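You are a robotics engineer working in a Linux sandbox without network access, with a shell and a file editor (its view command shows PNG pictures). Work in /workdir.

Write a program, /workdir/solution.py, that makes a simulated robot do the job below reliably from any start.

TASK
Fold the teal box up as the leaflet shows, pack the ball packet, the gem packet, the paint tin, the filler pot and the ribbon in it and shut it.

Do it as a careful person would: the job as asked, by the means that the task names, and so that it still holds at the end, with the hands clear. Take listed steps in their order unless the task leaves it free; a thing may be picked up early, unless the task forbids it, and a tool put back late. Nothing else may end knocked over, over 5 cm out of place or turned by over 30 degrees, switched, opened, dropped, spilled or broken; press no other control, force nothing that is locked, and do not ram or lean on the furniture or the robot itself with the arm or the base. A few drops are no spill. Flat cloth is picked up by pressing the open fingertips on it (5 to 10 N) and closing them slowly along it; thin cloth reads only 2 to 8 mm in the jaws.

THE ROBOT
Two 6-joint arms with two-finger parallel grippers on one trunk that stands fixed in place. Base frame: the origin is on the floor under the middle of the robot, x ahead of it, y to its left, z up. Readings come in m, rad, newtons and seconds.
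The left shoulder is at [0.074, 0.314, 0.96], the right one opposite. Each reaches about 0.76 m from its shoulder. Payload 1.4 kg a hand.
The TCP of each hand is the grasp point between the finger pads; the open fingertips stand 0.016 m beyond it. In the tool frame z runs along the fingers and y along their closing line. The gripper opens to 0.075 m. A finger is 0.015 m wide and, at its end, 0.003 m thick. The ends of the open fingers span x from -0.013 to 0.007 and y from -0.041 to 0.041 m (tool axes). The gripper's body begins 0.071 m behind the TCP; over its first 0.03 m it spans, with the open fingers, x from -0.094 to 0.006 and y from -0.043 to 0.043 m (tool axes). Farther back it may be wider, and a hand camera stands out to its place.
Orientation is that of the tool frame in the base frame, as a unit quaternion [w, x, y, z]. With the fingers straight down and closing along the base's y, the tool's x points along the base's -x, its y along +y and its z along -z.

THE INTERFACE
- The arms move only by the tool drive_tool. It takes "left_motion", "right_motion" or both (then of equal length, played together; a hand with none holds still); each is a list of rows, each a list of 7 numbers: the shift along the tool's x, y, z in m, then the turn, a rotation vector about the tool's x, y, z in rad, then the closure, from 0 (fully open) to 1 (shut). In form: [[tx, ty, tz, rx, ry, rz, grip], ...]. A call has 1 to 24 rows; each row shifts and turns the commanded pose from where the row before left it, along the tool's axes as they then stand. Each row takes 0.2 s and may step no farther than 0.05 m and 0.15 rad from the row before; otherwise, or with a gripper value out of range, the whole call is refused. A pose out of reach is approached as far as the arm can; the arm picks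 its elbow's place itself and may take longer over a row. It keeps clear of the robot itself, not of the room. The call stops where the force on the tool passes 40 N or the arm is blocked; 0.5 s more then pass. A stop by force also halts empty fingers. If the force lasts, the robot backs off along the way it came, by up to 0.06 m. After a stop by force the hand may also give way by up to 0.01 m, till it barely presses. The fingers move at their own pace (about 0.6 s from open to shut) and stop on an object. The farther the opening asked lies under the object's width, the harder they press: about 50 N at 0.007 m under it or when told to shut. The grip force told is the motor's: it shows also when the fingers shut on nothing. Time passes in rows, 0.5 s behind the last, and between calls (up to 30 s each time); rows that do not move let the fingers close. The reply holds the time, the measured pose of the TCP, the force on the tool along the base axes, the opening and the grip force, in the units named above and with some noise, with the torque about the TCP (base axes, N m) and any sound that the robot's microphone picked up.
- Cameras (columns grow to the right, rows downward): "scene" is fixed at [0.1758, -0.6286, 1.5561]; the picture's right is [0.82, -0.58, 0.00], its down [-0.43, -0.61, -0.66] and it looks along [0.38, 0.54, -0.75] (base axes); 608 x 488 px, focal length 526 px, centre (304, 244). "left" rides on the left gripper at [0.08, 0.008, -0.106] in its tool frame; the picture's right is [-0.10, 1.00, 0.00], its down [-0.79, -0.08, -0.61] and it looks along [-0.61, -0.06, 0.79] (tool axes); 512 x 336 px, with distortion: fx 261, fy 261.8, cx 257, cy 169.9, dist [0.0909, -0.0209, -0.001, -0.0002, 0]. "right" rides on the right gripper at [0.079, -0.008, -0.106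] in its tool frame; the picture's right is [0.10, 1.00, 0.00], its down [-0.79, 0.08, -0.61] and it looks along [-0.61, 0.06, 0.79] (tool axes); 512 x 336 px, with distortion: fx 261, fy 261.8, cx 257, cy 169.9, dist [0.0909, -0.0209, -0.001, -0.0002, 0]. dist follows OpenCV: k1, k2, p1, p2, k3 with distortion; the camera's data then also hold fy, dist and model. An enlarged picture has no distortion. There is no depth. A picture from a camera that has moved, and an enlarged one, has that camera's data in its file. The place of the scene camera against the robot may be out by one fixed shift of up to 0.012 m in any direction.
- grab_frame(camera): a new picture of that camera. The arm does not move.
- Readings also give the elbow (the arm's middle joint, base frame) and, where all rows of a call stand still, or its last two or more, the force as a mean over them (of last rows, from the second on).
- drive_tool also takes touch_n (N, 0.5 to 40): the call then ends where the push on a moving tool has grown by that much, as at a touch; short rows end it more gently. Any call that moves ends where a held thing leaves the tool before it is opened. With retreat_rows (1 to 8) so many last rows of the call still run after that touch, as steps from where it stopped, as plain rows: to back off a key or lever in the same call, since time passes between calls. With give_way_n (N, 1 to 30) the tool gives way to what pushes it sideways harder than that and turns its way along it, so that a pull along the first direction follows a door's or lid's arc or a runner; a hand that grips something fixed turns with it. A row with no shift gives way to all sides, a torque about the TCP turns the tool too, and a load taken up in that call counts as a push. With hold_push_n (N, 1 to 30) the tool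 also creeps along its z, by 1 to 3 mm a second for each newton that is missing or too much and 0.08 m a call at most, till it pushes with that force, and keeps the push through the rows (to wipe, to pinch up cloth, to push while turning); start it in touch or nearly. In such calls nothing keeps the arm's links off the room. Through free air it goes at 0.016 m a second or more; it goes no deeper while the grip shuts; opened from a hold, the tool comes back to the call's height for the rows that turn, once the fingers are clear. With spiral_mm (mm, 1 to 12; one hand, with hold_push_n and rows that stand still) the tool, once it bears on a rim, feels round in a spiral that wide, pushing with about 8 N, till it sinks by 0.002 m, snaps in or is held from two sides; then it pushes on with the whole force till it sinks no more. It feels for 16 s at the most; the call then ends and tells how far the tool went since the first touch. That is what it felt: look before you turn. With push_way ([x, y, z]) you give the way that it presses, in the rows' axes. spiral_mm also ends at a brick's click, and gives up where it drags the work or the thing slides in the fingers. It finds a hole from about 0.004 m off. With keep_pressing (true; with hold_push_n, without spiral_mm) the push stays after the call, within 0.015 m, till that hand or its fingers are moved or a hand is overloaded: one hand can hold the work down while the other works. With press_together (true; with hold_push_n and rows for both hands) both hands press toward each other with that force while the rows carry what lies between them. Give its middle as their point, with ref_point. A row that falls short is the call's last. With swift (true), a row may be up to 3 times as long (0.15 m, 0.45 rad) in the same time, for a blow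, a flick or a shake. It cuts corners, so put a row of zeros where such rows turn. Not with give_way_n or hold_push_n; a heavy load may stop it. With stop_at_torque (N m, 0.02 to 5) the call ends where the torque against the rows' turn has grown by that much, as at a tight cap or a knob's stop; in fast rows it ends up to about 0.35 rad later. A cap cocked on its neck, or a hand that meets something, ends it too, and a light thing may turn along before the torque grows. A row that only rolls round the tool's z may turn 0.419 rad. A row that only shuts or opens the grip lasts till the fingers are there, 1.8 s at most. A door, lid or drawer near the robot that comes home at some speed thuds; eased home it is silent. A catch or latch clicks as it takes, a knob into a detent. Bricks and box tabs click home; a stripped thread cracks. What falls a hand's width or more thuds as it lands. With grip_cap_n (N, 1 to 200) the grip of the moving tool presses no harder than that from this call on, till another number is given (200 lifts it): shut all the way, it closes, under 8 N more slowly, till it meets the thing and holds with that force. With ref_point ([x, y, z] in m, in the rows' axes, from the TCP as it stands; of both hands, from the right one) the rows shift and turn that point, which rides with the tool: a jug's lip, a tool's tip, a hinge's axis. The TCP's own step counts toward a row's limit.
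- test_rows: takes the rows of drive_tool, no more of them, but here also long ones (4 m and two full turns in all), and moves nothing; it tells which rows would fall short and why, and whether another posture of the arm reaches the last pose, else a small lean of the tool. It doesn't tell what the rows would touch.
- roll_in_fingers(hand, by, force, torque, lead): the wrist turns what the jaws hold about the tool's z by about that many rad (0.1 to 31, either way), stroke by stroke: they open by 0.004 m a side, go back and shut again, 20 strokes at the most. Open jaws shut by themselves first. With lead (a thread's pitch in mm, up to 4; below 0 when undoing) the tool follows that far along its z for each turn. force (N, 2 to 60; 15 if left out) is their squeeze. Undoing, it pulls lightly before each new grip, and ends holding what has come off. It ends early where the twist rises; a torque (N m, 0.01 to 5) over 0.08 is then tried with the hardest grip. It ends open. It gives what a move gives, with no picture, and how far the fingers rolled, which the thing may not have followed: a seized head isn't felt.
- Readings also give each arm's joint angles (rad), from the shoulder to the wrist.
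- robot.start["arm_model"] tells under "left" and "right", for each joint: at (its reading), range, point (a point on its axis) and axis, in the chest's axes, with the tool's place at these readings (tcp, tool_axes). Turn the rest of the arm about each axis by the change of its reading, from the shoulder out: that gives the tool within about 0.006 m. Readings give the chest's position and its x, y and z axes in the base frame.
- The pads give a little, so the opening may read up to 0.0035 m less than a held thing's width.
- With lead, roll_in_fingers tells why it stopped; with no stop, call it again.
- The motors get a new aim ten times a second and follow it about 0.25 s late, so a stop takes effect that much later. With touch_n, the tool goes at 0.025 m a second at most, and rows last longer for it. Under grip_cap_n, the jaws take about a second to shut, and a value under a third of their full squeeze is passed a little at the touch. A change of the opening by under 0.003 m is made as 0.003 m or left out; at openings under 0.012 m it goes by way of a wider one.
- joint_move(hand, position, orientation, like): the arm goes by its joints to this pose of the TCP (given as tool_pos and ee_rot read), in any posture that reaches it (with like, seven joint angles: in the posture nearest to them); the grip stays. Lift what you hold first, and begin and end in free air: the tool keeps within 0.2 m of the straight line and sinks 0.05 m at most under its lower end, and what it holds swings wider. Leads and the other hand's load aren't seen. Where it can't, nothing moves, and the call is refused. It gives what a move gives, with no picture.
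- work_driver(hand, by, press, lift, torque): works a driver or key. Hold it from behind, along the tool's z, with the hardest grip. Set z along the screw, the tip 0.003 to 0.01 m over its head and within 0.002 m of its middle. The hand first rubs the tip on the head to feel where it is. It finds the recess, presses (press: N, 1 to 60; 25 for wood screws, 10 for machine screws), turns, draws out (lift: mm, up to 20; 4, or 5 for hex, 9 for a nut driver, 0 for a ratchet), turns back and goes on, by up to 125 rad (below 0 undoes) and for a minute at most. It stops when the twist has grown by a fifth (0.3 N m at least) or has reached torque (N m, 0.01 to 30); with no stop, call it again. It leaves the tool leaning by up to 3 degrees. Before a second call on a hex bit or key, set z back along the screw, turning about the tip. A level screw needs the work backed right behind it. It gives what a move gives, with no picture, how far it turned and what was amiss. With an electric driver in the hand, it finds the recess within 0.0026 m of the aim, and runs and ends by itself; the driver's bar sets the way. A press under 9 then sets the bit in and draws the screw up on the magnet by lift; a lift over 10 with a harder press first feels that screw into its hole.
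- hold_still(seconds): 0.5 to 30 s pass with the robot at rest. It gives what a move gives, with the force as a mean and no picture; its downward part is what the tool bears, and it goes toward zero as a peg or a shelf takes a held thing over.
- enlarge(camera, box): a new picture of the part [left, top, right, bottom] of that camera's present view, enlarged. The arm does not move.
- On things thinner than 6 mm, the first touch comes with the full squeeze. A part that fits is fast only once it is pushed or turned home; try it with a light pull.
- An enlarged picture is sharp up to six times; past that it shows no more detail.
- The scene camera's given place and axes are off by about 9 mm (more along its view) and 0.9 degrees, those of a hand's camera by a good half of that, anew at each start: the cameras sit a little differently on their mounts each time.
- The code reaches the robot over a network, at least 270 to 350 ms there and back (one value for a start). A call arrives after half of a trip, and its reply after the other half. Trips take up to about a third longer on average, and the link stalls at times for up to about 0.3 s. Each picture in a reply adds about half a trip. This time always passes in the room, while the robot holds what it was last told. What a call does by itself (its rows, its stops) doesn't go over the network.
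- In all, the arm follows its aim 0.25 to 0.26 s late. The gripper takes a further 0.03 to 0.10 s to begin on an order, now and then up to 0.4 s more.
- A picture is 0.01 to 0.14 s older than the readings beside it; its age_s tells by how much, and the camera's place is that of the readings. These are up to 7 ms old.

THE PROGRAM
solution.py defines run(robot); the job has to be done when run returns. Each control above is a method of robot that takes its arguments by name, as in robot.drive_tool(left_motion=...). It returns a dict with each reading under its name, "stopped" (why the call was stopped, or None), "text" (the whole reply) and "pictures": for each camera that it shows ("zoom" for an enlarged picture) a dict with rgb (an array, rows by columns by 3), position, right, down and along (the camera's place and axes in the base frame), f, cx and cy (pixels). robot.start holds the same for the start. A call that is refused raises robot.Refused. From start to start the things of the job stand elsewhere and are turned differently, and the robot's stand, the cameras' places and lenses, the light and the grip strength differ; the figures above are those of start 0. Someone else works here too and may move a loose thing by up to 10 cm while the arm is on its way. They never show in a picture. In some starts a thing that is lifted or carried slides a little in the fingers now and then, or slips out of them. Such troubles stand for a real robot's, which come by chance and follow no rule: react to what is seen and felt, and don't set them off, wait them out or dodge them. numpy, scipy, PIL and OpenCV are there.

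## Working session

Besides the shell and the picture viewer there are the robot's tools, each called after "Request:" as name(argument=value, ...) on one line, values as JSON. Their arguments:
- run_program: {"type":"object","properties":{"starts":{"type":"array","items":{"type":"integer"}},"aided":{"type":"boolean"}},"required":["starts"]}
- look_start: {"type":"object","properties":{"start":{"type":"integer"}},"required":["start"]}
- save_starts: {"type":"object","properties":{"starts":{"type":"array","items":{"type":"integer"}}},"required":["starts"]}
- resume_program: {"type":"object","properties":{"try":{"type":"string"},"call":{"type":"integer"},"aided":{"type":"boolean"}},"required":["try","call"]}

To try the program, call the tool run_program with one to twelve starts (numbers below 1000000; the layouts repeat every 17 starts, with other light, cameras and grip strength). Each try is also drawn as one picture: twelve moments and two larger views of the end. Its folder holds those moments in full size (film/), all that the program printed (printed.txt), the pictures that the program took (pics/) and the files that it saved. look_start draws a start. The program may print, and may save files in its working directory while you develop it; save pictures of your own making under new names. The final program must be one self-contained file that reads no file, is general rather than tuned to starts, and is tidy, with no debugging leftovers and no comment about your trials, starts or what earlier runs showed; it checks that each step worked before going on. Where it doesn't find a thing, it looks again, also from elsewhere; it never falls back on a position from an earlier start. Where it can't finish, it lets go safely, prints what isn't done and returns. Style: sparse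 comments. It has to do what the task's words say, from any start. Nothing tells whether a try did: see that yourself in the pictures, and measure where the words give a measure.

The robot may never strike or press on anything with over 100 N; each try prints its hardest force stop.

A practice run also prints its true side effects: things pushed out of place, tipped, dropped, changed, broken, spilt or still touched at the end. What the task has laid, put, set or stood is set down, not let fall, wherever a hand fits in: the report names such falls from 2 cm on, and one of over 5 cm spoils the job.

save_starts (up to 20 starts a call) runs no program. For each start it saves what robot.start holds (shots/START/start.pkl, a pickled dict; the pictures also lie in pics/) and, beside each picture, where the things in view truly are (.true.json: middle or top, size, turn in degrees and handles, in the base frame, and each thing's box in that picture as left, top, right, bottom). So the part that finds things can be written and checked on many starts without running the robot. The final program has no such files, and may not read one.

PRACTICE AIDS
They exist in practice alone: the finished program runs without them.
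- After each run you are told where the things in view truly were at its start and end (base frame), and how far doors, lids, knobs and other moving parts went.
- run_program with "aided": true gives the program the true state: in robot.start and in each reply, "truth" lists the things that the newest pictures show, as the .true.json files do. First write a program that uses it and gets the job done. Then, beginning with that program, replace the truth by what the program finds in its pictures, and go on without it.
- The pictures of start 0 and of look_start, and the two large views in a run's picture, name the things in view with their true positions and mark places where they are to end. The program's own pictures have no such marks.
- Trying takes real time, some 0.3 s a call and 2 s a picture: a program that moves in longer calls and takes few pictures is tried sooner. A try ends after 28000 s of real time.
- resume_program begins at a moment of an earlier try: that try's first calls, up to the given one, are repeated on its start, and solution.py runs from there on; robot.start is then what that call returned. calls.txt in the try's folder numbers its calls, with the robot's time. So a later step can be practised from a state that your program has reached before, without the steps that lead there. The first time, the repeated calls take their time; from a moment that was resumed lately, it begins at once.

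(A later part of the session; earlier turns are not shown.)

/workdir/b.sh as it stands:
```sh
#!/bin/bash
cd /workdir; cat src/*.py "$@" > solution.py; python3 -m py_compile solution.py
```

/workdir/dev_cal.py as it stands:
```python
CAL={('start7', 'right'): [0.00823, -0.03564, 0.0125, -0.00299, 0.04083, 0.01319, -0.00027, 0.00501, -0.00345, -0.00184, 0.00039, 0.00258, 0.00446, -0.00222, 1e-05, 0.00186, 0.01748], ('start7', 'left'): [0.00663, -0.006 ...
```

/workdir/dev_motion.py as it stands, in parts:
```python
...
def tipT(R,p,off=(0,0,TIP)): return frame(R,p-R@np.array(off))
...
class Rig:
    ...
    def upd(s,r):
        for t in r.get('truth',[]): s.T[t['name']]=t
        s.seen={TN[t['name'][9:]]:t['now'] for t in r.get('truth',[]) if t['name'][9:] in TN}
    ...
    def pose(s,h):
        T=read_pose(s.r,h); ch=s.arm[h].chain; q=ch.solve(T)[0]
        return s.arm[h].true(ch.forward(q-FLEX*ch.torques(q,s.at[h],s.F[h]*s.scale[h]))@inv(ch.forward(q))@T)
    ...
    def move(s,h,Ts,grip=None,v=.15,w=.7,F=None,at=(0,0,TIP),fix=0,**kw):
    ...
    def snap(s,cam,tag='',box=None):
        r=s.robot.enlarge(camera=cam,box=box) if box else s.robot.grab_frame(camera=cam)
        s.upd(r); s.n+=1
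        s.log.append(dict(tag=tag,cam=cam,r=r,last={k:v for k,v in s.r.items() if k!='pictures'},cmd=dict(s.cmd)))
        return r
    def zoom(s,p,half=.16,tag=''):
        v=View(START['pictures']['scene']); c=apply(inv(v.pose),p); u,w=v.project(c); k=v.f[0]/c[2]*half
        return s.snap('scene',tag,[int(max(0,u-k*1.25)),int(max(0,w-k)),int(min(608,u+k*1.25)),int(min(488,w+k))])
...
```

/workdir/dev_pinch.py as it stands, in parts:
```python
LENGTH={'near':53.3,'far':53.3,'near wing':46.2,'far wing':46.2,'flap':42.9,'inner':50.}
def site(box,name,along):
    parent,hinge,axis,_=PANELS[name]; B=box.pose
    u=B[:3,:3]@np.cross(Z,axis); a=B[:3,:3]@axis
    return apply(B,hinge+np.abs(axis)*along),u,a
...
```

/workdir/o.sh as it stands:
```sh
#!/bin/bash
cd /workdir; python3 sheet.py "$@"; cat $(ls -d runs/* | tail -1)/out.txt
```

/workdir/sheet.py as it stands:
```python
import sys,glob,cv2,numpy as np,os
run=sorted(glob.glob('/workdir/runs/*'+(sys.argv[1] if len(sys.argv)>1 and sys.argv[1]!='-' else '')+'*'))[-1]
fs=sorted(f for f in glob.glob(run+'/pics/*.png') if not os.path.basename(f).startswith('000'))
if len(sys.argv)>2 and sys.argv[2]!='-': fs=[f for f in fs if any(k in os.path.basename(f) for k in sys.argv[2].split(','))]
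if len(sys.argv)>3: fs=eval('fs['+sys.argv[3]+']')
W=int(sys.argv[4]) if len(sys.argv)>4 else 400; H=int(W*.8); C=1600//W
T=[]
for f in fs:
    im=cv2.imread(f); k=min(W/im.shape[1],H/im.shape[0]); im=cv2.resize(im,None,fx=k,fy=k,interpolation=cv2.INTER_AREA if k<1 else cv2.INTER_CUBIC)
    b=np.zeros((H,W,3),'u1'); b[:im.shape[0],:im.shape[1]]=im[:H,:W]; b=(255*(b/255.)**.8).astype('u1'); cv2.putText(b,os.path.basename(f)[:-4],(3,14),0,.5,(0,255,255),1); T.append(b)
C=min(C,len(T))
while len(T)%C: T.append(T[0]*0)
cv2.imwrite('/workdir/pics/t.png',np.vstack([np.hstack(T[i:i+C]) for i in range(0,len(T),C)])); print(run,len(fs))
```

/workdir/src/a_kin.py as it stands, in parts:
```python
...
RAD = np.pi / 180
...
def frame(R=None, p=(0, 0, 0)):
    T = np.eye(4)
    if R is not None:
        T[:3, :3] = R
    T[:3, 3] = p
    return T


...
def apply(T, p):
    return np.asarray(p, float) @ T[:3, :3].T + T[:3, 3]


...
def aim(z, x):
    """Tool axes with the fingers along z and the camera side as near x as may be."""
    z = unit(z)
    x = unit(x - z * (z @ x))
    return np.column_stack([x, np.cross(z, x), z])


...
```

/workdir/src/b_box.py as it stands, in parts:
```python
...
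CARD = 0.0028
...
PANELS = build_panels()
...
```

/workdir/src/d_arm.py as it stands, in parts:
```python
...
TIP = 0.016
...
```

```bash
cd /workdir && ./o.sh | sed "s/'near back ear': -*[0-9], 'near front ear': -*[0-9]//"
```

```text
/workdir/runs/031_start7 8
pinch far from 0 d 17.7
  shut #12 A -5.3 2.6 B 53.5 3.1 w 58.8 5.6 F [3.1, 0.9, 15.6] [0.401, -0.177] 173.0 0 {'far': 3}
  t4 th8 w70.8 #13 A -5.2 2.6 B 53.5 7.0 w 58.8 4.4 F [2.3, -0.2, 14.6] [0.401, -0.177] 173.0 0 {'far': 7}
  t9 th14 w70.5 #14 A -2.5 2.7 B 36.3 8.0 w 39.2 0.0 F [-6.3, -0.2, 16.3] [0.403, -0.177] 173.0 0 {}
  up #18 A -17.0 87.2 B 57.5 87.3 w 74.5 0.1 F [-7.2, -2.8, -0.5] [0.402, -0.177] 173.0 0 {}
pinch near from 0 d 17.7
  shut #27 A -14.8 2.1 B 53.2 1.1 w 68.0 6.1 F [-1.5, 1.4, 20.9] [0.4, -0.177] 173.0 0 {'near': 2}
  t4 th8 w70.8 #28 A -14.9 2.2 B 52.8 5.6 w 67.8 4.4 F [-1.7, 0.9, 20.9] [0.4, -0.177] 173.0 0 {'near': 7}
  t9 th14 w70.5 #29 A -13.1 2.3 B 40.1 8.8 w 53.5 0.0 F [0.1, -0.2, 20.4] [0.4, -0.176] 173.0 0 {}
  t13 th20 w70.0 #30 A -4.6 2.8 B -0.1 3.5 w 4.5 0.3 F [3.5, -0.8, 19.5] [0.394, -0.174] 174.0 0 {}
  up #34 A -16.4 83.9 B 58.6 84.1 w 75.0 0.0 F [1.2, 1.4, -1.1] [0.394, -0.174] 174.0 0 {}
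pinch far wing from 0 d 24.8
  shut #42 A -12.3 3.3 B 45.4 4.1 w 57.7 5.2 F [2.4, 0.2, 22.4] [0.395, -0.175] 174.0 0 {'far wing': 3}
  t4 th9 w70.8 #43 A -13.4 3.1 B 44.1 7.7 w 57.7 4.5 F [1.9, 0.2, 22.0] [0.395, -0.175] 174.0 0 {'far wing': 9}
  t9 th16 w70.3 #44 A -10.9 3.7 B 13.4 6.5 w 24.4 0.1 F [-3.3, 2.1, 23.3] [0.396, -0.175] 174.0 0 {}
  up #48 A -26.1 82.9 B 48.9 82.6 w 75.0 0.1 F [-7.7, 1.2, 0.0] [0.396, -0.174] 174.0 0 {}
pinch near wing from 0 d 24.8
  shut #56 A -20.2 2.2 B 48.4 2.1 w 68.6 2.4 F [-3.1, 0.3, 14.7] [0.395, -0.174] 174.0 0 {'near wing': 4}
  t4 th9 w70.8 #57 A -18.4 2.3 B 37.5 5.6 w 56.0 0.1 F [-0.1, -0.6, 10.8] [0.394, -0.175] 173.0 0 {}
  t9 th16 w70.3 #58 A -11.3 2.7 B 14.9 5.6 w 26.3 0.8 F [0.4, 0.1, 8.9] [0.392, -0.176] 173.0 0 {}
  up #62 A -24.1 82.7 B 50.4 83.2 w 74.5 0.1 F [1.4, -2.5, -1.3] [0.393, -0.175] 173.0 0 {}
```

```bash
cd /workdir && cat > exp.py <<'EOF'
@quiet
def run(robot):
    g=Rig(robot); g.snap('scene'); h='right'
    box=g.box(); H,u,a=site(box,'near',0); xt=a*np.sign(a@-Y); c=CARD/2
    def hand(t,w,d,z=0):
        R=aim(np.sin(t*RAD)*u-np.cos(t*RAD)*Z,xt); s=-np.sign(R[:,1]@u); at=np.array([-.003,s*w/2e3,TIP])
        return tipT(R,H-d/1e3*u+Z*(c+z/1e3),at)
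    s=-np.sign(hand(0,1,1)[:3,1]@u)
    def say(tag):
        T=g.pose(h); w=g.r[h+'_gripper_width']; b=g.T['teal box']
        p=[apply(T,[-.003,k*s*w/2,TIP])-H for k in(1,-1)]
        print(' ',tag,'#%d'%g.n,'A %.1f %.1f B %.1f %.1f'%tuple(1e3*x for q in p for x in(q@u,q[2])),'w %.1f'%(w*1e3),g.r[h+'_gripper_force'],'F',g.r[h+'_ft_force'],b['centre'],b['yaw'],b['tilt'],{k:int(v) for k,v in g.seen.items() if abs(v)>.9})
    g.move(h,hand(20,75,50,70),grip=0,fix=1); g.move(h,hand(20,75,50,4),fix=2)
    g.move(h,hand(20,75,50,-5),v=.03); F=[0,0,-28]
    g.move(h,hand(20,75,50,0),F=F,at=[-.003,s*.037,TIP]); say('down')
    for cap in (1,2,3,4,6,8,12):
        for i in range(2):
            w=g.r[h+'_gripper_width']*1e3
            g.move(h,[hand(20,w,50,0)]*10,grip=.65,F=F,at=[-.003,s*w/2e3,TIP],grip_cap_n=cap); say('cap%d'%cap)
EOF
./b.sh dev_cal.py dev_start.py dev_motion.py dev_pinch.py exp.py
```

```text
(no output)
```

Request:
resume_program(try="029_start7", call=123, aided=true)

```text
start 7: the program ran to its end; ended at 321 s after 22 calls; force stops 0; side effects: kit box is still touched; kit box right side is still touched; picture: runs/032_start7/film.png
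truly, at the start (base frame, m): teal box middle [0.4, -0.177, 0.741], turned 173.0 degrees; ball packet middle [0.422, 0.274, 0.758], turned 70.0 degrees; teal box inside top [0.4, -0.179, 0.743], turned 173.0 degrees; gem packet middle [0.511, 0.283, 0.757], turned 70.0 degrees; paint tin middle [0.561, 0.179, 0.758], turned 70.0 degrees; filler pot middle [0.589, 0.254, 0.758], turned 70.0 degrees; ribbon middle [0.483, 0.208, 0.757], turned 70.0 degrees; teal box right front ear middle [0.306, -0.053, 0.741], turned to -0.0 degrees (shut 90.0, open 0.0); teal box right side middle [0.292, -0.165, 0.741], turned to -0.0 degrees (shut 90.0, open 0.0); teal box front wall middle [0.413, -0.065, 0.741], turned to -0.0 degrees (shut 90.0, open 0.0); teal box wall top middle [0.417, -0.035, 0.741], turned to -0.0 degrees (shut 90.0, open 0.0); teal box inner wall middle [0.42, -0.006, 0.741], turned to -0.0 degrees (shut 90.0, open 0.0); supplies board middle [0.486, 0.25, 0.758], turned 70.0 degrees; teal box right back ear middle [0.279, -0.276, 0.741], turned to 0.0 degrees (shut 90.0, open 0.0); teal box back wall middle [0.386, -0.29, 0.741], turned to -0.0 degrees (shut 90.0, open 0.0); teal box left front ear middle [0.52, -0.078, 0.741], turned to -0.0 degrees (shut 90.0, open 0.0)
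truly, at the end (base frame, m): teal box middle [0.396, -0.176, 0.741], turned 174.0 degrees; ball packet middle [0.422, 0.274, 0.758], turned 70.0 degrees; teal box inside top [0.396, -0.177, 0.743], turned 174.0 degrees; gem packet middle [0.511, 0.283, 0.757], turned 70.0 degrees; paint tin middle [0.561, 0.179, 0.758], turned 70.0 degrees; filler pot middle [0.589, 0.254, 0.758], turned 70.0 degrees; ribbon middle [0.483, 0.208, 0.757], turned 70.0 degrees; teal box right side middle [0.335, -0.169, 0.759], turned to 138.6 degrees (shut 90.0, open 0.0); teal box right back ear middle [0.32, -0.28, 0.762], turned to -8.2 degrees (shut 90.0, open 0.0); teal box right front ear middle [0.344, -0.057, 0.762], turned to -8.2 degrees (shut 90.0, open 0.0); teal box back wall middle [0.384, -0.288, 0.741], turned to 0.0 degrees (shut 90.0, open 0.0); teal box front wall middle [0.408, -0.063, 0.742], turned to 0.0 degrees (shut 90.0, open 0.0); teal box wall top middle [0.412, -0.033, 0.742], turned to -0.0 degrees (shut 90.0, open 0.0); teal box left side middle [0.503, -0.188, 0.742], turned to 0.1 degrees (shut 90.0, open 0.0); teal box inner wall middle [0.415, -0.004, 0.742], turned to -0.0 degrees (shut 90.0, open 0.0); teal box left back ear middle [0.491, -0.299, 0.742], turned to 0.1 degrees (shut 90.0, open 0.0)
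truly, parts that move: teal box right front ear turns from 90 (shut) to 0 (open) degrees: -0 at the start, -8.2 to -0 on the way, -8.2 at the end; teal box right side turns from 90 (shut) to 0 (open) degrees: -0 at the start, -0 to 138.6 on the way, 138.6 at the end; teal box front wall turns from 90 (shut) to 0 (open) degrees: -0 at the start, -0 to -0 on the way, 0 at the end; teal box wall top turns from 90 (shut) to 0 (open) degrees: -0 at the start, -0 to -0 on the way, -0 at the end; teal box inner wall turns from 90 (shut) to 0 (open) degrees: -0 at the start, -0 to -0 on the way, -0 at the end; teal box right back ear turns from 90 (shut) to 0 (open) degrees: 0 at the start, -8.2 to 0 on the way, -8.2 at the end; teal box back wall turns from 90 (shut) to 0 (open) degrees: -0 at the start, -0 to -0 on the way, 0 at the end; teal box left front ear turns from 90 (shut) to 0 (open) degrees: -0 at the start, -0 to -0 on the way, -0 at the end
```

```bash
cd /workdir && ./o.sh | sed "s/'near back ear': -*[0-9], 'near front ear': -*[0-9]//"
```

```text
/workdir/runs/032_start7 2
  down #8 A -50.3 2.6 B 19.2 27.8 w 73.9 0.0 F [2.1, 1.4, 28.0] [0.396, -0.176, 0.741] 174.0 0 {'near': 80, }
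  cap1 #9 A -49.1 3.1 B -7.9 15.8 w 43.1 1.5 F [1.8, 0.6, 26.2] [0.396, -0.175, 0.741] 174.0 0 {'near': 122, }
  cap1 #10 A -39.1 3.4 B -12.6 13.4 w 28.3 5.6 F [1.1, 0.9, 26.5] [0.396, -0.175, 0.741] 174.0 0 {'near': 138, }
  cap2 #11 A -39.0 2.9 B -12.7 13.4 w 28.3 5.2 F [-2.7, 1.5, 28.1] [0.396, -0.176, 0.741] 174.0 0 {'near': 137, }
  cap2 #12 A -39.0 2.9 B -12.8 13.4 w 28.3 5.1 F [-3.2, 1.8, 28.3] [0.396, -0.176, 0.741] 174.0 0 {'near': 137, }
  cap3 #13 A -39.0 2.9 B -12.7 13.4 w 28.3 5.0 F [-2.7, 0.6, 29.3] [0.396, -0.176, 0.741] 174.0 0 {'near': 137, }
  cap3 #14 A -39.0 2.9 B -12.7 13.4 w 28.3 5.1 F [-3.0, 1.3, 28.7] [0.396, -0.176, 0.741] 174.0 0 {'near': 137, }
  cap4 #15 A -38.9 3.0 B -12.9 13.4 w 28.0 4.9 F [-2.9, 0.9, 28.5] [0.396, -0.176, 0.741] 174.0 0 {'near': 137, }
  cap4 #16 A -38.8 3.0 B -12.9 13.6 w 28.0 4.7 F [-1.4, 1.7, 28.4] [0.396, -0.176, 0.741] 174.0 0 {'near': 137, }
  cap6 #17 A -38.8 3.0 B -12.9 13.6 w 28.0 4.6 F [-2.2, 0.3, 28.7] [0.396, -0.176, 0.741] 174.0 0 {'near': 137, }
  cap6 #18 A -38.8 3.0 B -12.9 13.6 w 28.0 4.9 F [-2.8, 0.7, 28.2] [0.396, -0.176, 0.741] 174.0 0 {'near': 137, }
  cap8 #19 A -37.3 3.1 B -13.0 13.2 w 26.3 6.1 F [-1.0, 1.6, 27.8] [0.396, -0.176, 0.741] 174.0 0 {'near': 138, }
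  cap8 #20 A -37.3 3.0 B -13.1 13.1 w 26.3 6.1 F [-0.3, 0.8, 28.5] [0.396, -0.176, 0.741] 174.0 0 {'near': 138, }
  cap12 #21 A -37.3 3.0 B -13.1 13.1 w 26.3 6.4 F [-0.7, 1.1, 27.5] [0.396, -0.176, 0.741] 174.0 0 {'near': 138, }
  cap12 #22 A -37.3 3.0 B -13.1 13.1 w 26.3 6.2 F [-0.6, 1.5, 28.9] [0.396, -0.176, 0.741] 174.0 0 {'near': 138, }
```

```bash
cd /workdir && cat > exp.py <<'EOF'
def first(g,name,along,cam,press,push,cap,sq,step,dt=3):
    h='right'; box=g.box(); H,u,a=site(box,name,along); xt=a*np.sign(a@cam); c=CARD/2; L=LENGTH[name]; d=71-L
    def hand(t,w,d,z=0):
        R=aim(np.sin(t*RAD)*u-np.cos(t*RAD)*Z,xt); s=-np.sign(R[:,1]@u); at=np.array([-.003,s*w/2e3,TIP])
        return tipT(R,H-d/1e3*u+Z*(c+z/1e3),at)
    s=-np.sign(hand(0,1,1)[:3,1]@u); at=lambda w:[-.003,s*w/2e3,TIP]
    def say(tag):
        T=g.pose(h); w=g.r[h+'_gripper_width']; b=g.T['teal box']
        p=[apply(T,[-.003,k*s*w/2,TIP])-H for k in(1,-1)]
        print(' ',tag,'A %.1f %.1f B %.1f %.1f'%tuple(1e3*x for q in p for x in(q@u,q[2])),'w %.1f'%(w*1e3),g.r[h+'_gripper_force'],'Fu %.1f Fz %.1f'%(g.r[h+'_ft_force']@u,g.r[h+'_ft_force'][2]),b['centre'][:2],g.seen.get(name))
    print(name,press,push,cap,sq,step)
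    g.move(h,hand(-2,75,d,50),grip=0,fix=1,grip_cap_n=200); g.move(h,hand(-2,75,d,4),fix=2)
    g.move(h,hand(-2,75,d,-4),v=.03); F=-press*Z
    g.move(h,hand(-2,75,d,0),F=F,at=at(75)); say('down'); F=F-push*u
    w=71-sq
    g.move(h,[hand(-2,w,d)]*5,grip=1-w/75,F=F,at=at(w),grip_cap_n=cap); say('shut')
    for t in range(0,31,dt):
        w=71-sq-3*(t//step)
        g.move(h,hand(t,w,d-(71-sq-w)*.6),grip=1-w/75,F=F,at=at(w),w=.1); say('t%d'%t)
        if t>6 and g.seen.get(name,0)<t*.5: break
    g.move(h,hand(t,w,d,2)); g.move(h,hand(t,75,d,3),grip=0,grip_cap_n=200); g.move(h,hand(0,75,d,60)); say('up'); g.snap('scene')
@quiet
def run(robot):
    g=Rig(robot); g.snap('scene'); g.zoom(np.array([.38,-.4,.74]),.2); g.snap('scene')
    first(g,'far',0,-Y,28,3,200,4,9)
    first(g,'near',0,-Y,28,3,200,4,9)
    first(g,'far wing',-.235,-Y,28,3,200,6,6)
    first(g,'near wing',-.235,Y,28,0,200,6,6)
EOF
./b.sh dev_cal.py dev_start.py dev_motion.py dev_pinch.py exp.py
```

```text
(no output)
```

Request:
resume_program(try="022_start7", call=1, aided=true)

```text
start 7: the program ran to its end; ended at 101 s after 68 calls; force stops 1, the hardest at 40 N; side effects: none; picture: runs/033_start7/film.png
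truly, at the start (base frame, m): teal box middle [0.4, -0.177, 0.741], turned 173.0 degrees; ball packet middle [0.422, 0.274, 0.758], turned 70.0 degrees; teal box inside top [0.4, -0.179, 0.743], turned 173.0 degrees; gem packet middle [0.511, 0.283, 0.757], turned 70.0 degrees; paint tin middle [0.561, 0.179, 0.758], turned 70.0 degrees; filler pot middle [0.589, 0.254, 0.758], turned 70.0 degrees; ribbon middle [0.483, 0.208, 0.757], turned 70.0 degrees; teal box right front ear middle [0.306, -0.053, 0.741], turned to -0.0 degrees (shut 90.0, open 0.0); teal box right side middle [0.292, -0.165, 0.741], turned to -0.0 degrees (shut 90.0, open 0.0); teal box front wall middle [0.413, -0.065, 0.741], turned to -0.0 degrees (shut 90.0, open 0.0); teal box wall top middle [0.417, -0.035, 0.741], turned to -0.0 degrees (shut 90.0, open 0.0); teal box inner wall middle [0.42, -0.006, 0.741], turned to -0.0 degrees (shut 90.0, open 0.0); supplies board middle [0.486, 0.25, 0.758], turned 70.0 degrees; teal box right back ear middle [0.279, -0.276, 0.741], turned to 0.0 degrees (shut 90.0, open 0.0); teal box back wall middle [0.386, -0.29, 0.741], turned to -0.0 degrees (shut 90.0, open 0.0); teal box left front ear middle [0.52, -0.078, 0.741], turned to -0.0 degrees (shut 90.0, open 0.0)
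truly, at the end (base frame, m): teal box middle [0.403, -0.178, 0.742], turned 174.0 degrees; ball packet middle [0.422, 0.274, 0.758], turned 70.0 degrees; teal box inside top [0.403, -0.18, 0.743], turned 174.0 degrees; gem packet middle [0.511, 0.283, 0.757], turned 70.0 degrees; paint tin middle [0.561, 0.179, 0.758], turned 70.0 degrees; filler pot middle [0.589, 0.254, 0.758], turned 70.0 degrees; ribbon middle [0.483, 0.208, 0.757], turned 70.0 degrees; teal box right lid wing middle [0.281, -0.39, 0.742], turned to 0.7 degrees (shut 90.0, open 0.0); teal box lid middle [0.378, -0.398, 0.741], turned to 0.0 degrees (shut 90.0, open 0.0); teal box right back ear middle [0.283, -0.278, 0.744], turned to 0.0 degrees (shut 90.0, open 0.0); teal box lid flap middle [0.367, -0.501, 0.742], turned to 0.1 degrees (shut 90.0, open 0.0); teal box back wall middle [0.391, -0.291, 0.742], turned to -0.0 degrees (shut 90.0, open 0.0); teal box left lid wing middle [0.475, -0.412, 0.742], turned to 0.1 degrees (shut 90.0, open 0.0); teal box right side middle [0.296, -0.166, 0.744], turned to 4.5 degrees (shut 90.0, open 0.0); teal box left back ear middle [0.498, -0.302, 0.742], turned to 0.0 degrees (shut 90.0, open 0.0); supplies board middle [0.486, 0.25, 0.758], turned 70.0 degrees
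truly, parts that move: teal box right front ear turns from 90 (shut) to 0 (open) degrees: -0 at the start, -0 to -0 on the way, 0 at the end; teal box right side turns from 90 (shut) to 0 (open) degrees: -0 at the start, -0 to 21.4 on the way, 4.5 at the end; teal box front wall turns from 90 (shut) to 0 (open) degrees: -0 at the start, -0 to 0.3 on the way, 0.3 at the end; teal box wall top turns from 90 (shut) to 0 (open) degrees: -0 at the start, -0 to -0 on the way, -0 at the end; teal box inner wall turns from 90 (shut) to 0 (open) degrees: -0 at the start, -0 to -0 on the way, -0 at the end; teal box right back ear turns from 90 (shut) to 0 (open) degrees: 0 at the start, 0 to 0 on the way, 0 at the end; teal box back wall turns from 90 (shut) to 0 (open) degrees: -0 at the start, -0.1 to -0 on the way, -0 at the end; teal box left front ear turns from 90 (shut) to 0 (open) degrees: -0 at the start, -0 to -0 on the way, 0 at the end
```

```bash
cd /workdir && ./o.sh
```

```text
/workdir/runs/033_start7 8
far 28 3 200 4 9
  down A -18.5 2.3 B 56.5 0.5 w 75.0 0.2 Fu 2.8 Fz 28.1 [0.4, -0.177] 0.0
  shut A -18.7 2.0 B 51.0 -0.1 w 69.7 14.5 Fu 5.2 Fz 24.9 [0.4, -0.177] 0.2
  t0 A -18.6 1.9 B 51.1 2.0 w 69.7 13.7 Fu 4.1 Fz 24.6 [0.4, -0.177] 2.4
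  t3 A -18.7 1.9 B 50.6 5.5 w 69.4 12.2 Fu 5.7 Fz 24.1 [0.4, -0.177] 6.4
  t6 A -18.8 1.8 B 50.0 9.0 w 69.2 11.9 Fu 4.6 Fz 23.3 [0.4, -0.177] 10.4
  t9 A -17.0 2.1 B 46.0 12.2 w 63.8 0.0 Fu 3.1 Fz 21.9 [0.398, -0.177] 0.0
  up A -16.9 61.6 B 58.1 61.8 w 75.0 0.1 Fu -3.5 Fz -1.8 [0.397, -0.177] 0.0
near 28 3 200 4 9
  down A -16.6 -1.5 B 58.4 -3.8 w 75.0 0.0 Fu 0.5 Fz 27.7 [0.397, -0.177] 0.0
  shut A -17.8 0.4 B 52.4 -2.4 w 70.3 16.2 Fu 4.8 Fz 29.1 [0.397, -0.177] 0.0
  t0 A -18.3 1.0 B 52.0 0.1 w 70.3 15.0 Fu 6.9 Fz 28.3 [0.397, -0.177] 2.2
  t3 A -18.4 1.6 B 51.6 4.1 w 70.0 14.9 Fu 6.6 Fz 29.4 [0.397, -0.177] 6.1
  t6 A -18.3 2.1 B 51.1 8.3 w 69.7 14.1 Fu 7.2 Fz 28.2 [0.397, -0.177] 10.1
  t9 A -15.6 1.7 B 50.0 11.7 w 66.4 13.9 Fu 5.2 Fz 29.9 [0.398, -0.177] 13.9
  t12 A -15.8 2.3 B 48.9 15.6 w 66.1 11.3 Fu 6.5 Fz 28.6 [0.398, -0.177] 17.8
  t15 A -15.9 2.5 B 47.8 18.9 w 65.8 10.1 Fu 8.7 Fz 30.2 [0.398, -0.177] 21.4
  ! stopped in row 2 (right hand): the force on the tool passed its limit at 40 N (the readings are from after the stop); the commanded pose is now the measured one
  t18 A -9.7 3.2 B 48.9 19.6 w 60.8 0.2 Fu -1.1 Fz 1.9 [0.4, -0.177] 4.5
  up A -23.3 55.7 B 51.5 54.9 w 74.8 0.1 Fu -2.1 Fz -0.3 [0.402, -0.178] 4.5
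far wing 28 3 200 6 6
  down A -23.3 3.5 B 51.4 1.2 w 74.8 1.2 Fu -1.4 Fz 29.4 [0.402, -0.178] 0.0
  shut A -21.8 2.9 B 45.7 0.5 w 67.5 14.8 Fu 4.8 Fz 25.8 [0.403, -0.178] 0.2
  t0 A -21.9 2.9 B 45.6 3.1 w 67.5 13.7 Fu 6.8 Fz 23.2 [0.403, -0.178] 3.4
  t3 A -22.7 3.0 B 44.4 6.6 w 67.2 12.8 Fu 5.0 Fz 22.2 [0.403, -0.178] 8.3
  t6 A -20.9 2.8 B 42.1 9.5 w 63.3 6.5 Fu 4.9 Fz 20.0 [0.403, -0.178] 11.6
  t9 A -21.1 3.0 B 40.1 12.6 w 61.9 0.0 Fu 4.1 Fz 19.8 [0.403, -0.178] 0.0
  up A -29.0 62.1 B 46.0 62.4 w 75.0 0.0 Fu -7.1 Fz 0.0 [0.402, -0.178] 0.1
near wing 28 0 200 6 6
  down A -20.6 -1.0 B 54.4 -2.1 w 75.0 0.0 Fu 1.0 Fz 29.0 [0.402, -0.178] 0.1
  shut A -20.4 -0.8 B 49.6 -1.5 w 70.0 26.4 Fu 2.4 Fz 29.2 [0.402, -0.178] 1.2
  t0 A -20.9 -0.9 B 49.0 0.8 w 70.0 25.0 Fu 2.2 Fz 27.2 [0.402, -0.178] 4.3
  t3 A -23.1 0.0 B 46.4 4.5 w 69.7 25.2 Fu 3.1 Fz 27.1 [0.402, -0.178] 8.8
  t6 A -17.3 0.6 B 44.1 8.1 w 61.9 0.0 Fu 1.6 Fz 28.8 [0.403, -0.178] 0.7
  t9 A -19.0 2.5 B 42.0 12.8 w 61.9 0.0 Fu 1.6 Fz 29.3 [0.403, -0.178] 0.7
  up A -22.4 57.5 B 52.6 58.0 w 75.0 0.1 Fu -0.3 Fz -1.2 [0.403, -0.178] 0.7
```

```bash
cd /workdir
cat > dev_pinch.py <<'EOF'
LENGTH={'near':53.3,'far':53.3,'near wing':46.2,'far wing':46.2,'flap':42.9,'inner':50.}
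def site(box,name,along):
    parent,hinge,axis,_=PANELS[name]; B=box.pose
    u=B[:3,:3]@np.cross(Z,axis); a=B[:3,:3]@axis
    return apply(B,hinge+np.abs(axis)*along),u,a
def pinch(g,name,along,cam,target,h='right',lean=36,press=26,hold=8,log=8,d0=.009):
    box=g.box(); th0=box.fold[name]; L=LENGTH[name]/1e3; c=CARD/2
    if name=='inner': th0+=box.fold['top']; d0=.014
    H,u,a=site(box,name,along); xt=a*np.sign(a@cam); roll=th0<36*RAD
    span=L*np.cos(th0)+c*np.sin(th0)
    d=d0 if roll else min(.044,.071-span); w0=min(.075,d+span+.006)
    def hand(t,w,z=0):
        R=aim(np.sin(t)*u-np.cos(t)*Z,xt); s=-np.sign(R[:,1]@u); at=np.array([-.003,s*w/2,TIP])
        return tipT(R,H-d*u+Z*(c+z+.003*max(0,np.sin(t))),at),at
    def width(th,t):
        if th-t<np.pi/2: return L*np.cos(th-t)+c*np.sin(th-t)+d*np.cos(t)-c*np.sin(t)
        return (c+d*np.sin(th)+c*np.cos(th))/np.sin(th-t)
    def say(tag):
        T=g.pose(h); w=g.r[h+'_gripper_width']; s=np.sign(hand(0,1)[1][1]); b=g.T['teal box']
        p=[apply(T,[-.003,k*s*w/2,TIP])-H for k in(1,-1)]
        print(' ',tag,'A %.1f %.1f B %.1f %.1f'%tuple(1e3*x for q in p for x in(q@u,q[2])),'w %.1f'%(w*1e3),g.r[h+'_gripper_force'],'Fu %.1f Fz %.1f'%(g.r[h+'_ft_force']@u,g.r[h+'_ft_force'][2]),b['centre'][:2],g.seen.get(name))
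    print('pinch',name,'from %.0f d %.1f'%(th0/RAD,d*1e3))
    t0=-2*RAD if roll else 0
    g.move(h,[hand(t0,w0,.075)[0]],grip=1-w0/.075,grip_cap_n=200,v=.25,w=1.2)
    g.move(h,[hand(t0,w0,.058)[0]],fix=1); g.move(h,[hand(t0,w0,.004)[0]],fix=2)
    T,at=hand(t0,w0,-.004); g.move(h,T,v=.03)
    F=-press*Z; T,at=hand(t0,w0); g.move(h,T,F=F,at=at)
    if roll:
        w=width(th0,t0); F=F-3*u; T,at=hand(t0,w)
        g.move(h,[T]*6,grip=1-(w-.008)/.075,F=F,at=at,grip_cap_n=8); say('touch')
        w=g.r[h+'_gripper_width']; T,at=hand(t0,w)
        g.move(h,[T]*3,grip=1-(w-.004)/.075,F=F,at=at,grip_cap_n=200); say('shut')
        for t in np.linspace(0,lean,1+int(lean/log/1.5))[1:]*RAD:
            g.move(h,hand(t,w-.003*t/.6)[0],F=F,at=at,w=.15); say('t%.0f'%(t/RAD))
            if g.r['stopped']: break
    else:
        over=L*np.sin(th0-t0)-d*np.sin(t0); path=[]; t=t0; th=th0
        top=min(target*RAD,np.arccos(np.clip((.004-d*np.cos(lean*RAD))/L,-1,1))+lean*RAD); F=F*.8
        while th<top-1e-6:
            if th-t>52*RAD: th=min(top,th+3*RAD); t=min(lean*RAD,t+1*RAD)
            else: t=t+1.5*RAD; th=min(top,t+np.arcsin(min(.9,(over+d*np.sin(t))/L)))
            path.append((t,th))
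        w=width(th0,t0); T,at=hand(t0,w-.001); g.move(h,[T]*3,grip=1-(w-.002)/.075,F=F,at=at)
        for i in range(0,len(path),log):
            P=path[i:i+log]; W=[width(th,t) for t,th in P]; at=hand(0,W[-1])[1]
            g.move(h,[hand(t,w)[0] for (t,th),w in zip(P,W)],w=.15,grip=[float(np.clip(1-(w-.001)/.075,0,1)) for w in W],F=F,at=at)
            t=P[-1][0]; say('t%.0f th%.0f w%.1f'%(t/RAD,P[-1][1]/RAD,W[-1]*1e3))
            if g.r['stopped']: break
    if hold: g.r=g.robot.hold_still(seconds=hold); g.upd(g.r); say('held')
    w=g.r[h+'_gripper_width']
    ws=np.linspace(w,.075,5); g.move(h,[hand(t,x)[0] for x in ws],grip=[1-x/.075 for x in ws],F=g.F[h]*.6,at=at)
    T,at=hand(t,.075,.002); g.move(h,T,at=at)
    g.move(h,[T@frame(None,[0,0,-.03]),hand(0,.075,.085)[0]]); g.snap('scene'); g.r=g.robot.hold_still(seconds=.5); g.upd(g.r); say('up #%d'%g.n)
    return g.box().fold[name]/RAD
EOF
cat > exp.py <<'EOF'
@quiet
def run(robot):
    g=Rig(robot); g.snap('scene')
    for name in('far','near'):
      for i in range(6):
        if pinch(g,name,0,-Y,138)>75: break
EOF
./b.sh dev_cal.py dev_start.py dev_motion.py dev_pinch.py exp.py
```

```text
(no output)
```

Request:
resume_program(try="022_start7", call=1, aided=true)

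```text
start 7: the program ran to its end; ended at 425 s after 207 calls; force stops 0; side effects: none; picture: runs/034_start7/film.png
truly, at the start (base frame, m): teal box middle [0.4, -0.177, 0.741], turned 173.0 degrees; ball packet middle [0.422, 0.274, 0.758], turned 70.0 degrees; teal box inside top [0.4, -0.179, 0.743], turned 173.0 degrees; gem packet middle [0.511, 0.283, 0.757], turned 70.0 degrees; paint tin middle [0.561, 0.179, 0.758], turned 70.0 degrees; filler pot middle [0.589, 0.254, 0.758], turned 70.0 degrees; ribbon middle [0.483, 0.208, 0.757], turned 70.0 degrees; teal box right front ear middle [0.306, -0.053, 0.741], turned to -0.0 degrees (shut 90.0, open 0.0); teal box right side middle [0.292, -0.165, 0.741], turned to -0.0 degrees (shut 90.0, open 0.0); teal box front wall middle [0.413, -0.065, 0.741], turned to -0.0 degrees (shut 90.0, open 0.0); teal box wall top middle [0.417, -0.035, 0.741], turned to -0.0 degrees (shut 90.0, open 0.0); teal box inner wall middle [0.42, -0.006, 0.741], turned to -0.0 degrees (shut 90.0, open 0.0); supplies board middle [0.486, 0.25, 0.758], turned 70.0 degrees; teal box right back ear middle [0.279, -0.276, 0.741], turned to 0.0 degrees (shut 90.0, open 0.0); teal box back wall middle [0.386, -0.29, 0.741], turned to -0.0 degrees (shut 90.0, open 0.0); teal box left front ear middle [0.52, -0.078, 0.741], turned to -0.0 degrees (shut 90.0, open 0.0)
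truly, at the end (base frame, m): teal box middle [0.397, -0.177, 0.742], turned 174.0 degrees; ball packet middle [0.422, 0.274, 0.758], turned 70.0 degrees; teal box inside top [0.397, -0.178, 0.743], turned 174.0 degrees; gem packet middle [0.511, 0.283, 0.757], turned 70.0 degrees; paint tin middle [0.561, 0.179, 0.758], turned 70.0 degrees; filler pot middle [0.589, 0.254, 0.758], turned 70.0 degrees; ribbon middle [0.483, 0.208, 0.757], turned 70.0 degrees; teal box right side middle [0.31, -0.167, 0.767], turned to 76.9 degrees (shut 90.0, open 0.0); teal box right back ear middle [0.299, -0.279, 0.767], turned to 0.0 degrees (shut 90.0, open 0.0); teal box right front ear middle [0.322, -0.055, 0.767], turned to 0.1 degrees (shut 90.0, open 0.0); teal box back wall middle [0.385, -0.289, 0.741], turned to -0.0 degrees (shut 90.0, open 0.0); teal box front wall middle [0.409, -0.064, 0.742], turned to 0.1 degrees (shut 90.0, open 0.0); teal box wall top middle [0.412, -0.034, 0.742], turned to -0.0 degrees (shut 90.0, open 0.0); teal box left side middle [0.5, -0.187, 0.758], turned to 37.5 degrees (shut 90.0, open 0.0); teal box inner wall middle [0.416, -0.005, 0.742], turned to -0.0 degrees (shut 90.0, open 0.0); teal box left back ear middle [0.488, -0.299, 0.758], turned to -0.0 degrees (shut 90.0, open 0.0)
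truly, parts that move: teal box right front ear turns from 90 (shut) to 0 (open) degrees: -0 at the start, -0 to 0.1 on the way, 0.1 at the end; teal box right side turns from 90 (shut) to 0 (open) degrees: -0 at the start, -0 to 130.3 on the way, 76.9 at the end; teal box front wall turns from 90 (shut) to 0 (open) degrees: -0 at the start, -0 to 0.2 on the way, 0.1 at the end; teal box wall top turns from 90 (shut) to 0 (open) degrees: -0 at the start, -0 to -0 on the way, -0 at the end; teal box inner wall turns from 90 (shut) to 0 (open) degrees: -0 at the start, -0 to -0 on the way, -0 at the end; teal box right back ear turns from 90 (shut) to 0 (open) degrees: 0 at the start, 0 to 0 on the way, 0 at the end; teal box back wall turns from 90 (shut) to 0 (open) degrees: -0 at the start, -0 to -0 on the way, -0 at the end; teal box left front ear turns from 90 (shut) to 0 (open) degrees: -0 at the start, -0 to -0 on the way, 0 at the end
```

```bash
cd /workdir && ./o.sh
```

```text
/workdir/runs/034_start7 13
pinch far from 0 d 9.0
  touch A -6.9 2.1 B 51.8 -0.1 w 58.8 5.3 Fu 3.8 Fz 22.9 [0.4, -0.177] 0.0
  shut A -7.2 2.1 B 51.3 0.5 w 58.5 21.1 Fu 4.2 Fz 23.6 [0.4, -0.177] 0.6
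  t12 A -5.1 3.4 B 49.5 14.7 w 55.7 6.9 Fu 2.2 Fz 18.8 [0.399, -0.177] 14.7
  t24 A -5.8 3.8 B 43.5 25.2 w 53.8 0.0 Fu 3.4 Fz 15.2 [0.399, -0.177] 0.0
  t36 A -6.4 3.8 B 37.2 35.3 w 53.8 0.1 Fu 1.9 Fz 15.0 [0.399, -0.177] 0.0
  held A -6.7 3.7 B 37.0 35.2 w 53.8 0.1 Fu 2.2 Fz 12.3 [0.399, -0.177] 0.0
  up #18 A -8.6 86.3 B 66.4 86.9 w 75.0 0.0 Fu -3.4 Fz -0.5 [0.399, -0.177] 0.0
pinch far from 0 d 9.0
  touch A -10.9 2.0 B 51.4 -0.4 w 62.4 6.9 Fu 4.1 Fz 24.0 [0.399, -0.177] 0.5
  shut A -9.3 2.6 B 52.9 0.5 w 62.2 20.8 Fu 1.7 Fz 24.3 [0.399, -0.177] 0.5
  t12 A -9.3 2.9 B 49.2 14.8 w 59.6 6.5 Fu 3.8 Fz 19.6 [0.398, -0.177] 16.1
  t24 A -9.3 3.6 B 43.4 26.3 w 57.4 0.0 Fu 2.3 Fz 15.1 [0.398, -0.177] 4.6
  t36 A -10.1 3.8 B 36.5 37.4 w 57.4 0.1 Fu 2.2 Fz 14.3 [0.398, -0.177] 4.6
  held A -10.3 3.7 B 36.3 37.3 w 57.4 0.0 Fu 1.8 Fz 12.9 [0.398, -0.177] 4.6
  up #35 A -10.2 87.1 B 64.8 87.5 w 75.0 0.2 Fu -2.8 Fz -0.1 [0.398, -0.177] 4.6
pinch far from 5 d 9.0
  touch A -10.6 1.7 B 51.3 -0.5 w 61.9 5.4 Fu 4.0 Fz 26.0 [0.398, -0.177] 4.9
  shut A -10.1 2.0 B 51.4 0.0 w 61.6 20.7 Fu 2.4 Fz 25.0 [0.398, -0.177] 5.8
  t12 A -8.3 3.2 B 49.8 15.5 w 59.4 8.4 Fu 1.8 Fz 20.7 [0.397, -0.177] 17.3
  t24 A -9.2 3.8 B 44.5 27.1 w 58.5 3.4 Fu 5.0 Fz 14.7 [0.397, -0.177] 30.8
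  t36 A -9.5 4.1 B 36.3 37.3 w 56.6 0.0 Fu 2.9 Fz 11.5 [0.398, -0.177] 10.0
  held A -9.6 3.9 B 36.1 37.3 w 56.6 0.1 Fu 1.3 Fz 12.6 [0.398, -0.177] 10.0
  up #52 A -10.3 87.2 B 64.7 87.4 w 75.0 0.0 Fu -2.7 Fz 0.4 [0.398, -0.177] 10.0
pinch far from 10 d 9.0
  touch A -7.4 2.3 B 52.1 -0.2 w 59.6 11.3 Fu 3.4 Fz 24.3 [0.399, -0.177] 10.1
  shut A -8.4 1.9 B 51.1 -0.6 w 59.6 20.2 Fu 3.9 Fz 23.6 [0.399, -0.177] 10.3
  t12 A -6.6 3.1 B 49.5 13.8 w 57.1 6.5 Fu 4.2 Fz 18.5 [0.398, -0.177] 25.4
  t24 A -6.7 3.4 B 44.1 25.0 w 55.2 0.0 Fu 2.3 Fz 15.6 [0.398, -0.177] 13.0
  t36 A -7.0 3.6 B 38.1 35.3 w 55.2 0.0 Fu 2.1 Fz 13.5 [0.398, -0.177] 13.0
  held A -7.3 3.7 B 38.0 35.3 w 55.2 0.2 Fu 1.0 Fz 13.1 [0.398, -0.177] 13.0
  up #69 A -8.2 87.7 B 66.6 87.6 w 74.8 0.1 Fu -2.2 Fz -0.5 [0.398, -0.177] 13.0
pinch far from 13 d 9.0
  touch A -9.1 1.8 B 50.5 0.1 w 59.6 10.6 Fu 4.3 Fz 24.4 [0.398, -0.177] 13.7
  shut A -9.3 1.9 B 50.3 0.3 w 59.6 20.7 Fu 4.7 Fz 23.7 [0.398, -0.177] 13.9
  t12 A -8.7 2.5 B 47.2 14.1 w 57.1 7.4 Fu 5.1 Fz 18.4 [0.398, -0.177] 29.4
  t24 A -8.5 3.4 B 42.7 25.9 w 56.0 0.5 Fu 3.9 Fz 14.7 [0.398, -0.177] 43.2
  t36 A -9.1 3.6 B 36.0 36.2 w 55.7 0.0 Fu 2.9 Fz 14.7 [0.398, -0.177] 51.3
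  held A -9.2 3.6 B 36.0 36.2 w 55.7 0.0 Fu 2.0 Fz 13.2 [0.398, -0.177] 51.2
  up #86 A -10.8 88.4 B 64.2 88.3 w 75.0 0.1 Fu -8.2 Fz -1.7 [0.398, -0.177] 26.8
pinch far from 27 d 9.0
  touch A -8.8 1.9 B 44.7 0.0 w 53.5 10.9 Fu 3.1 Fz 25.1 [0.397, -0.177] 27.7
  shut A -7.9 1.9 B 43.3 0.3 w 51.2 9.2 Fu 3.5 Fz 24.7 [0.397, -0.177] 29.7
  t12 A -8.1 2.7 B 40.5 12.5 w 49.6 1.2 Fu 4.3 Fz 18.9 [0.397, -0.177] 45.2
  t24 A -8.2 3.5 B 36.9 23.4 w 49.3 0.1 Fu 1.5 Fz 18.0 [0.397, -0.177] 57.0
  t36 A -8.8 3.5 B 31.2 32.3 w 49.3 0.2 Fu 1.8 Fz 13.8 [0.397, -0.177] 67.2
  held A -8.8 3.5 B 31.1 32.1 w 49.0 0.0 Fu 0.7 Fz 14.2 [0.397, -0.177] 67.2
  up #103 A -8.1 83.8 B 66.7 83.9 w 74.8 0.1 Fu -2.9 Fz -0.5 [0.397, -0.177] 37.6
pinch near from 0 d 9.0
  touch A -8.9 2.2 B 52.3 -0.8 w 61.3 6.4 Fu 2.9 Fz 25.4 [0.396, -0.177] 0.0
  shut A -8.6 2.2 B 52.1 -0.8 w 60.8 20.7 Fu 3.5 Fz 25.2 [0.396, -0.177] 0.0
  t12 A -8.0 2.0 B 51.0 13.8 w 60.2 17.1 Fu 3.6 Fz 25.9 [0.396, -0.177] 16.6
  t24 A -8.1 2.6 B 46.5 25.4 w 59.1 11.0 Fu 6.6 Fz 27.4 [0.397, -0.177] 29.8
  t36 A -8.6 2.9 B 36.9 35.5 w 56.0 0.0 Fu 2.1 Fz 20.7 [0.397, -0.177] 15.7
  held A -8.7 2.9 B 36.7 35.5 w 56.0 0.1 Fu 2.7 Fz 19.2 [0.397, -0.177] 15.7
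  up #118 A -8.8 82.0 B 66.2 82.9 w 75.0 0.0 Fu -2.0 Fz 0.2 [0.397, -0.177] 15.7
pinch near from 16 d 9.0
  touch A -9.7 1.9 B 49.9 -0.3 w 59.6 11.3 Fu 6.3 Fz 27.9 [0.397, -0.177] 16.1
  shut A -9.5 1.9 B 49.9 -0.2 w 59.4 20.3 Fu 5.0 Fz 27.9 [0.397, -0.177] 16.2
  t12 A -9.1 2.3 B 47.7 13.8 w 58.0 12.8 Fu 6.4 Fz 25.9 [0.397, -0.177] 32.7
  t24 A -9.4 2.7 B 42.4 25.0 w 56.3 3.9 Fu 9.6 Fz 27.2 [0.397, -0.177] 46.9
  t36 A -9.7 2.8 B 34.3 34.0 w 54.0 0.0 Fu 6.5 Fz 20.2 [0.397, -0.177] 20.5
  held A -10.1 2.8 B 34.2 34.2 w 54.3 0.1 Fu 4.3 Fz 19.7 [0.397, -0.177] 20.5
  up #134 A -11.0 83.3 B 64.0 84.1 w 75.0 0.1 Fu -1.3 Fz -0.1 [0.397, -0.177] 20.5
pinch near from 20 d 9.0
  touch A -11.0 2.2 B 48.1 -0.7 w 59.1 5.3 Fu 4.6 Fz 25.7 [0.397, -0.177] 20.7
  shut A -9.5 2.3 B 47.8 -0.4 w 57.4 12.0 Fu 3.3 Fz 24.5 [0.397, -0.177] 21.0
  t12 A -9.2 2.6 B 45.4 13.5 w 55.7 4.2 Fu 4.7 Fz 25.3 [0.397, -0.177] 38.0
  t24 A -9.0 2.8 B 40.9 24.2 w 54.3 0.0 Fu 5.7 Fz 24.9 [0.397, -0.177] 51.4
  t36 A -9.6 2.7 B 35.0 34.2 w 54.6 0.1 Fu 5.8 Fz 18.1 [0.397, -0.177] 60.2
  held A -9.8 2.8 B 34.5 34.1 w 54.3 0.1 Fu 5.2 Fz 18.4 [0.397, -0.177] 60.1
  up #151 A -9.8 84.1 B 65.2 84.7 w 75.0 0.1 Fu -2.1 Fz 0.1 [0.397, -0.177] 32.3
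pinch near from 32 d 9.0
  touch A -10.5 2.1 B 36.2 -0.6 w 46.8 2.6 Fu 4.0 Fz 24.1 [0.397, -0.177] 41.9
  shut A -10.3 2.2 B 32.8 -0.2 w 43.1 1.0 Fu 4.4 Fz 26.6 [0.397, -0.177] 46.7
  t12 A -10.0 2.2 B 31.9 10.0 w 42.6 0.1 Fu 6.8 Fz 26.9 [0.397, -0.177] 60.9
  t24 A -10.0 2.8 B 28.8 19.0 w 42.0 0.0 Fu 7.3 Fz 25.2 [0.397, -0.177] 72.2
  t36 A -10.7 2.5 B 23.9 26.9 w 42.3 0.1 Fu 4.2 Fz 18.1 [0.397, -0.177] 82.7
  held A -11.1 2.7 B 23.6 26.9 w 42.3 0.1 Fu 4.5 Fz 18.2 [0.398, -0.177] 82.7
  up #168 A -10.8 85.7 B 64.2 85.9 w 75.0 0.0 Fu -2.7 Fz -1.4 [0.398, -0.177] 47.3
pinch near from 47 d 33.8
  t10 th71 w59.9 A -34.1 2.1 B 24.2 11.4 w 59.1 0.0 Fu 3.2 Fz 20.9 [0.397, -0.177] 69.3
  t18 th95 w44.9 A -32.6 2.3 B 7.7 15.1 w 42.3 0.2 Fu 2.1 Fz 22.5 [0.397, -0.176] 94.6
  t26 th119 w30.3 A -31.9 2.8 B -6.2 15.3 w 28.6 1.5 Fu 3.3 Fz 21.1 [0.397, -0.176] 116.8
  t33 th138 w23.8 A -30.5 2.9 B -11.4 15.6 w 23.0 0.9 Fu 3.7 Fz 20.2 [0.397, -0.176] 130.0
  held A -30.6 3.0 B -11.7 15.5 w 22.7 0.1 Fu 2.9 Fz 20.0 [0.397, -0.176] 130.3
  up #185 A -35.5 83.3 B 39.0 83.9 w 74.5 0.0 Fu -2.4 Fz -0.3 [0.397, -0.177] 76.9
```

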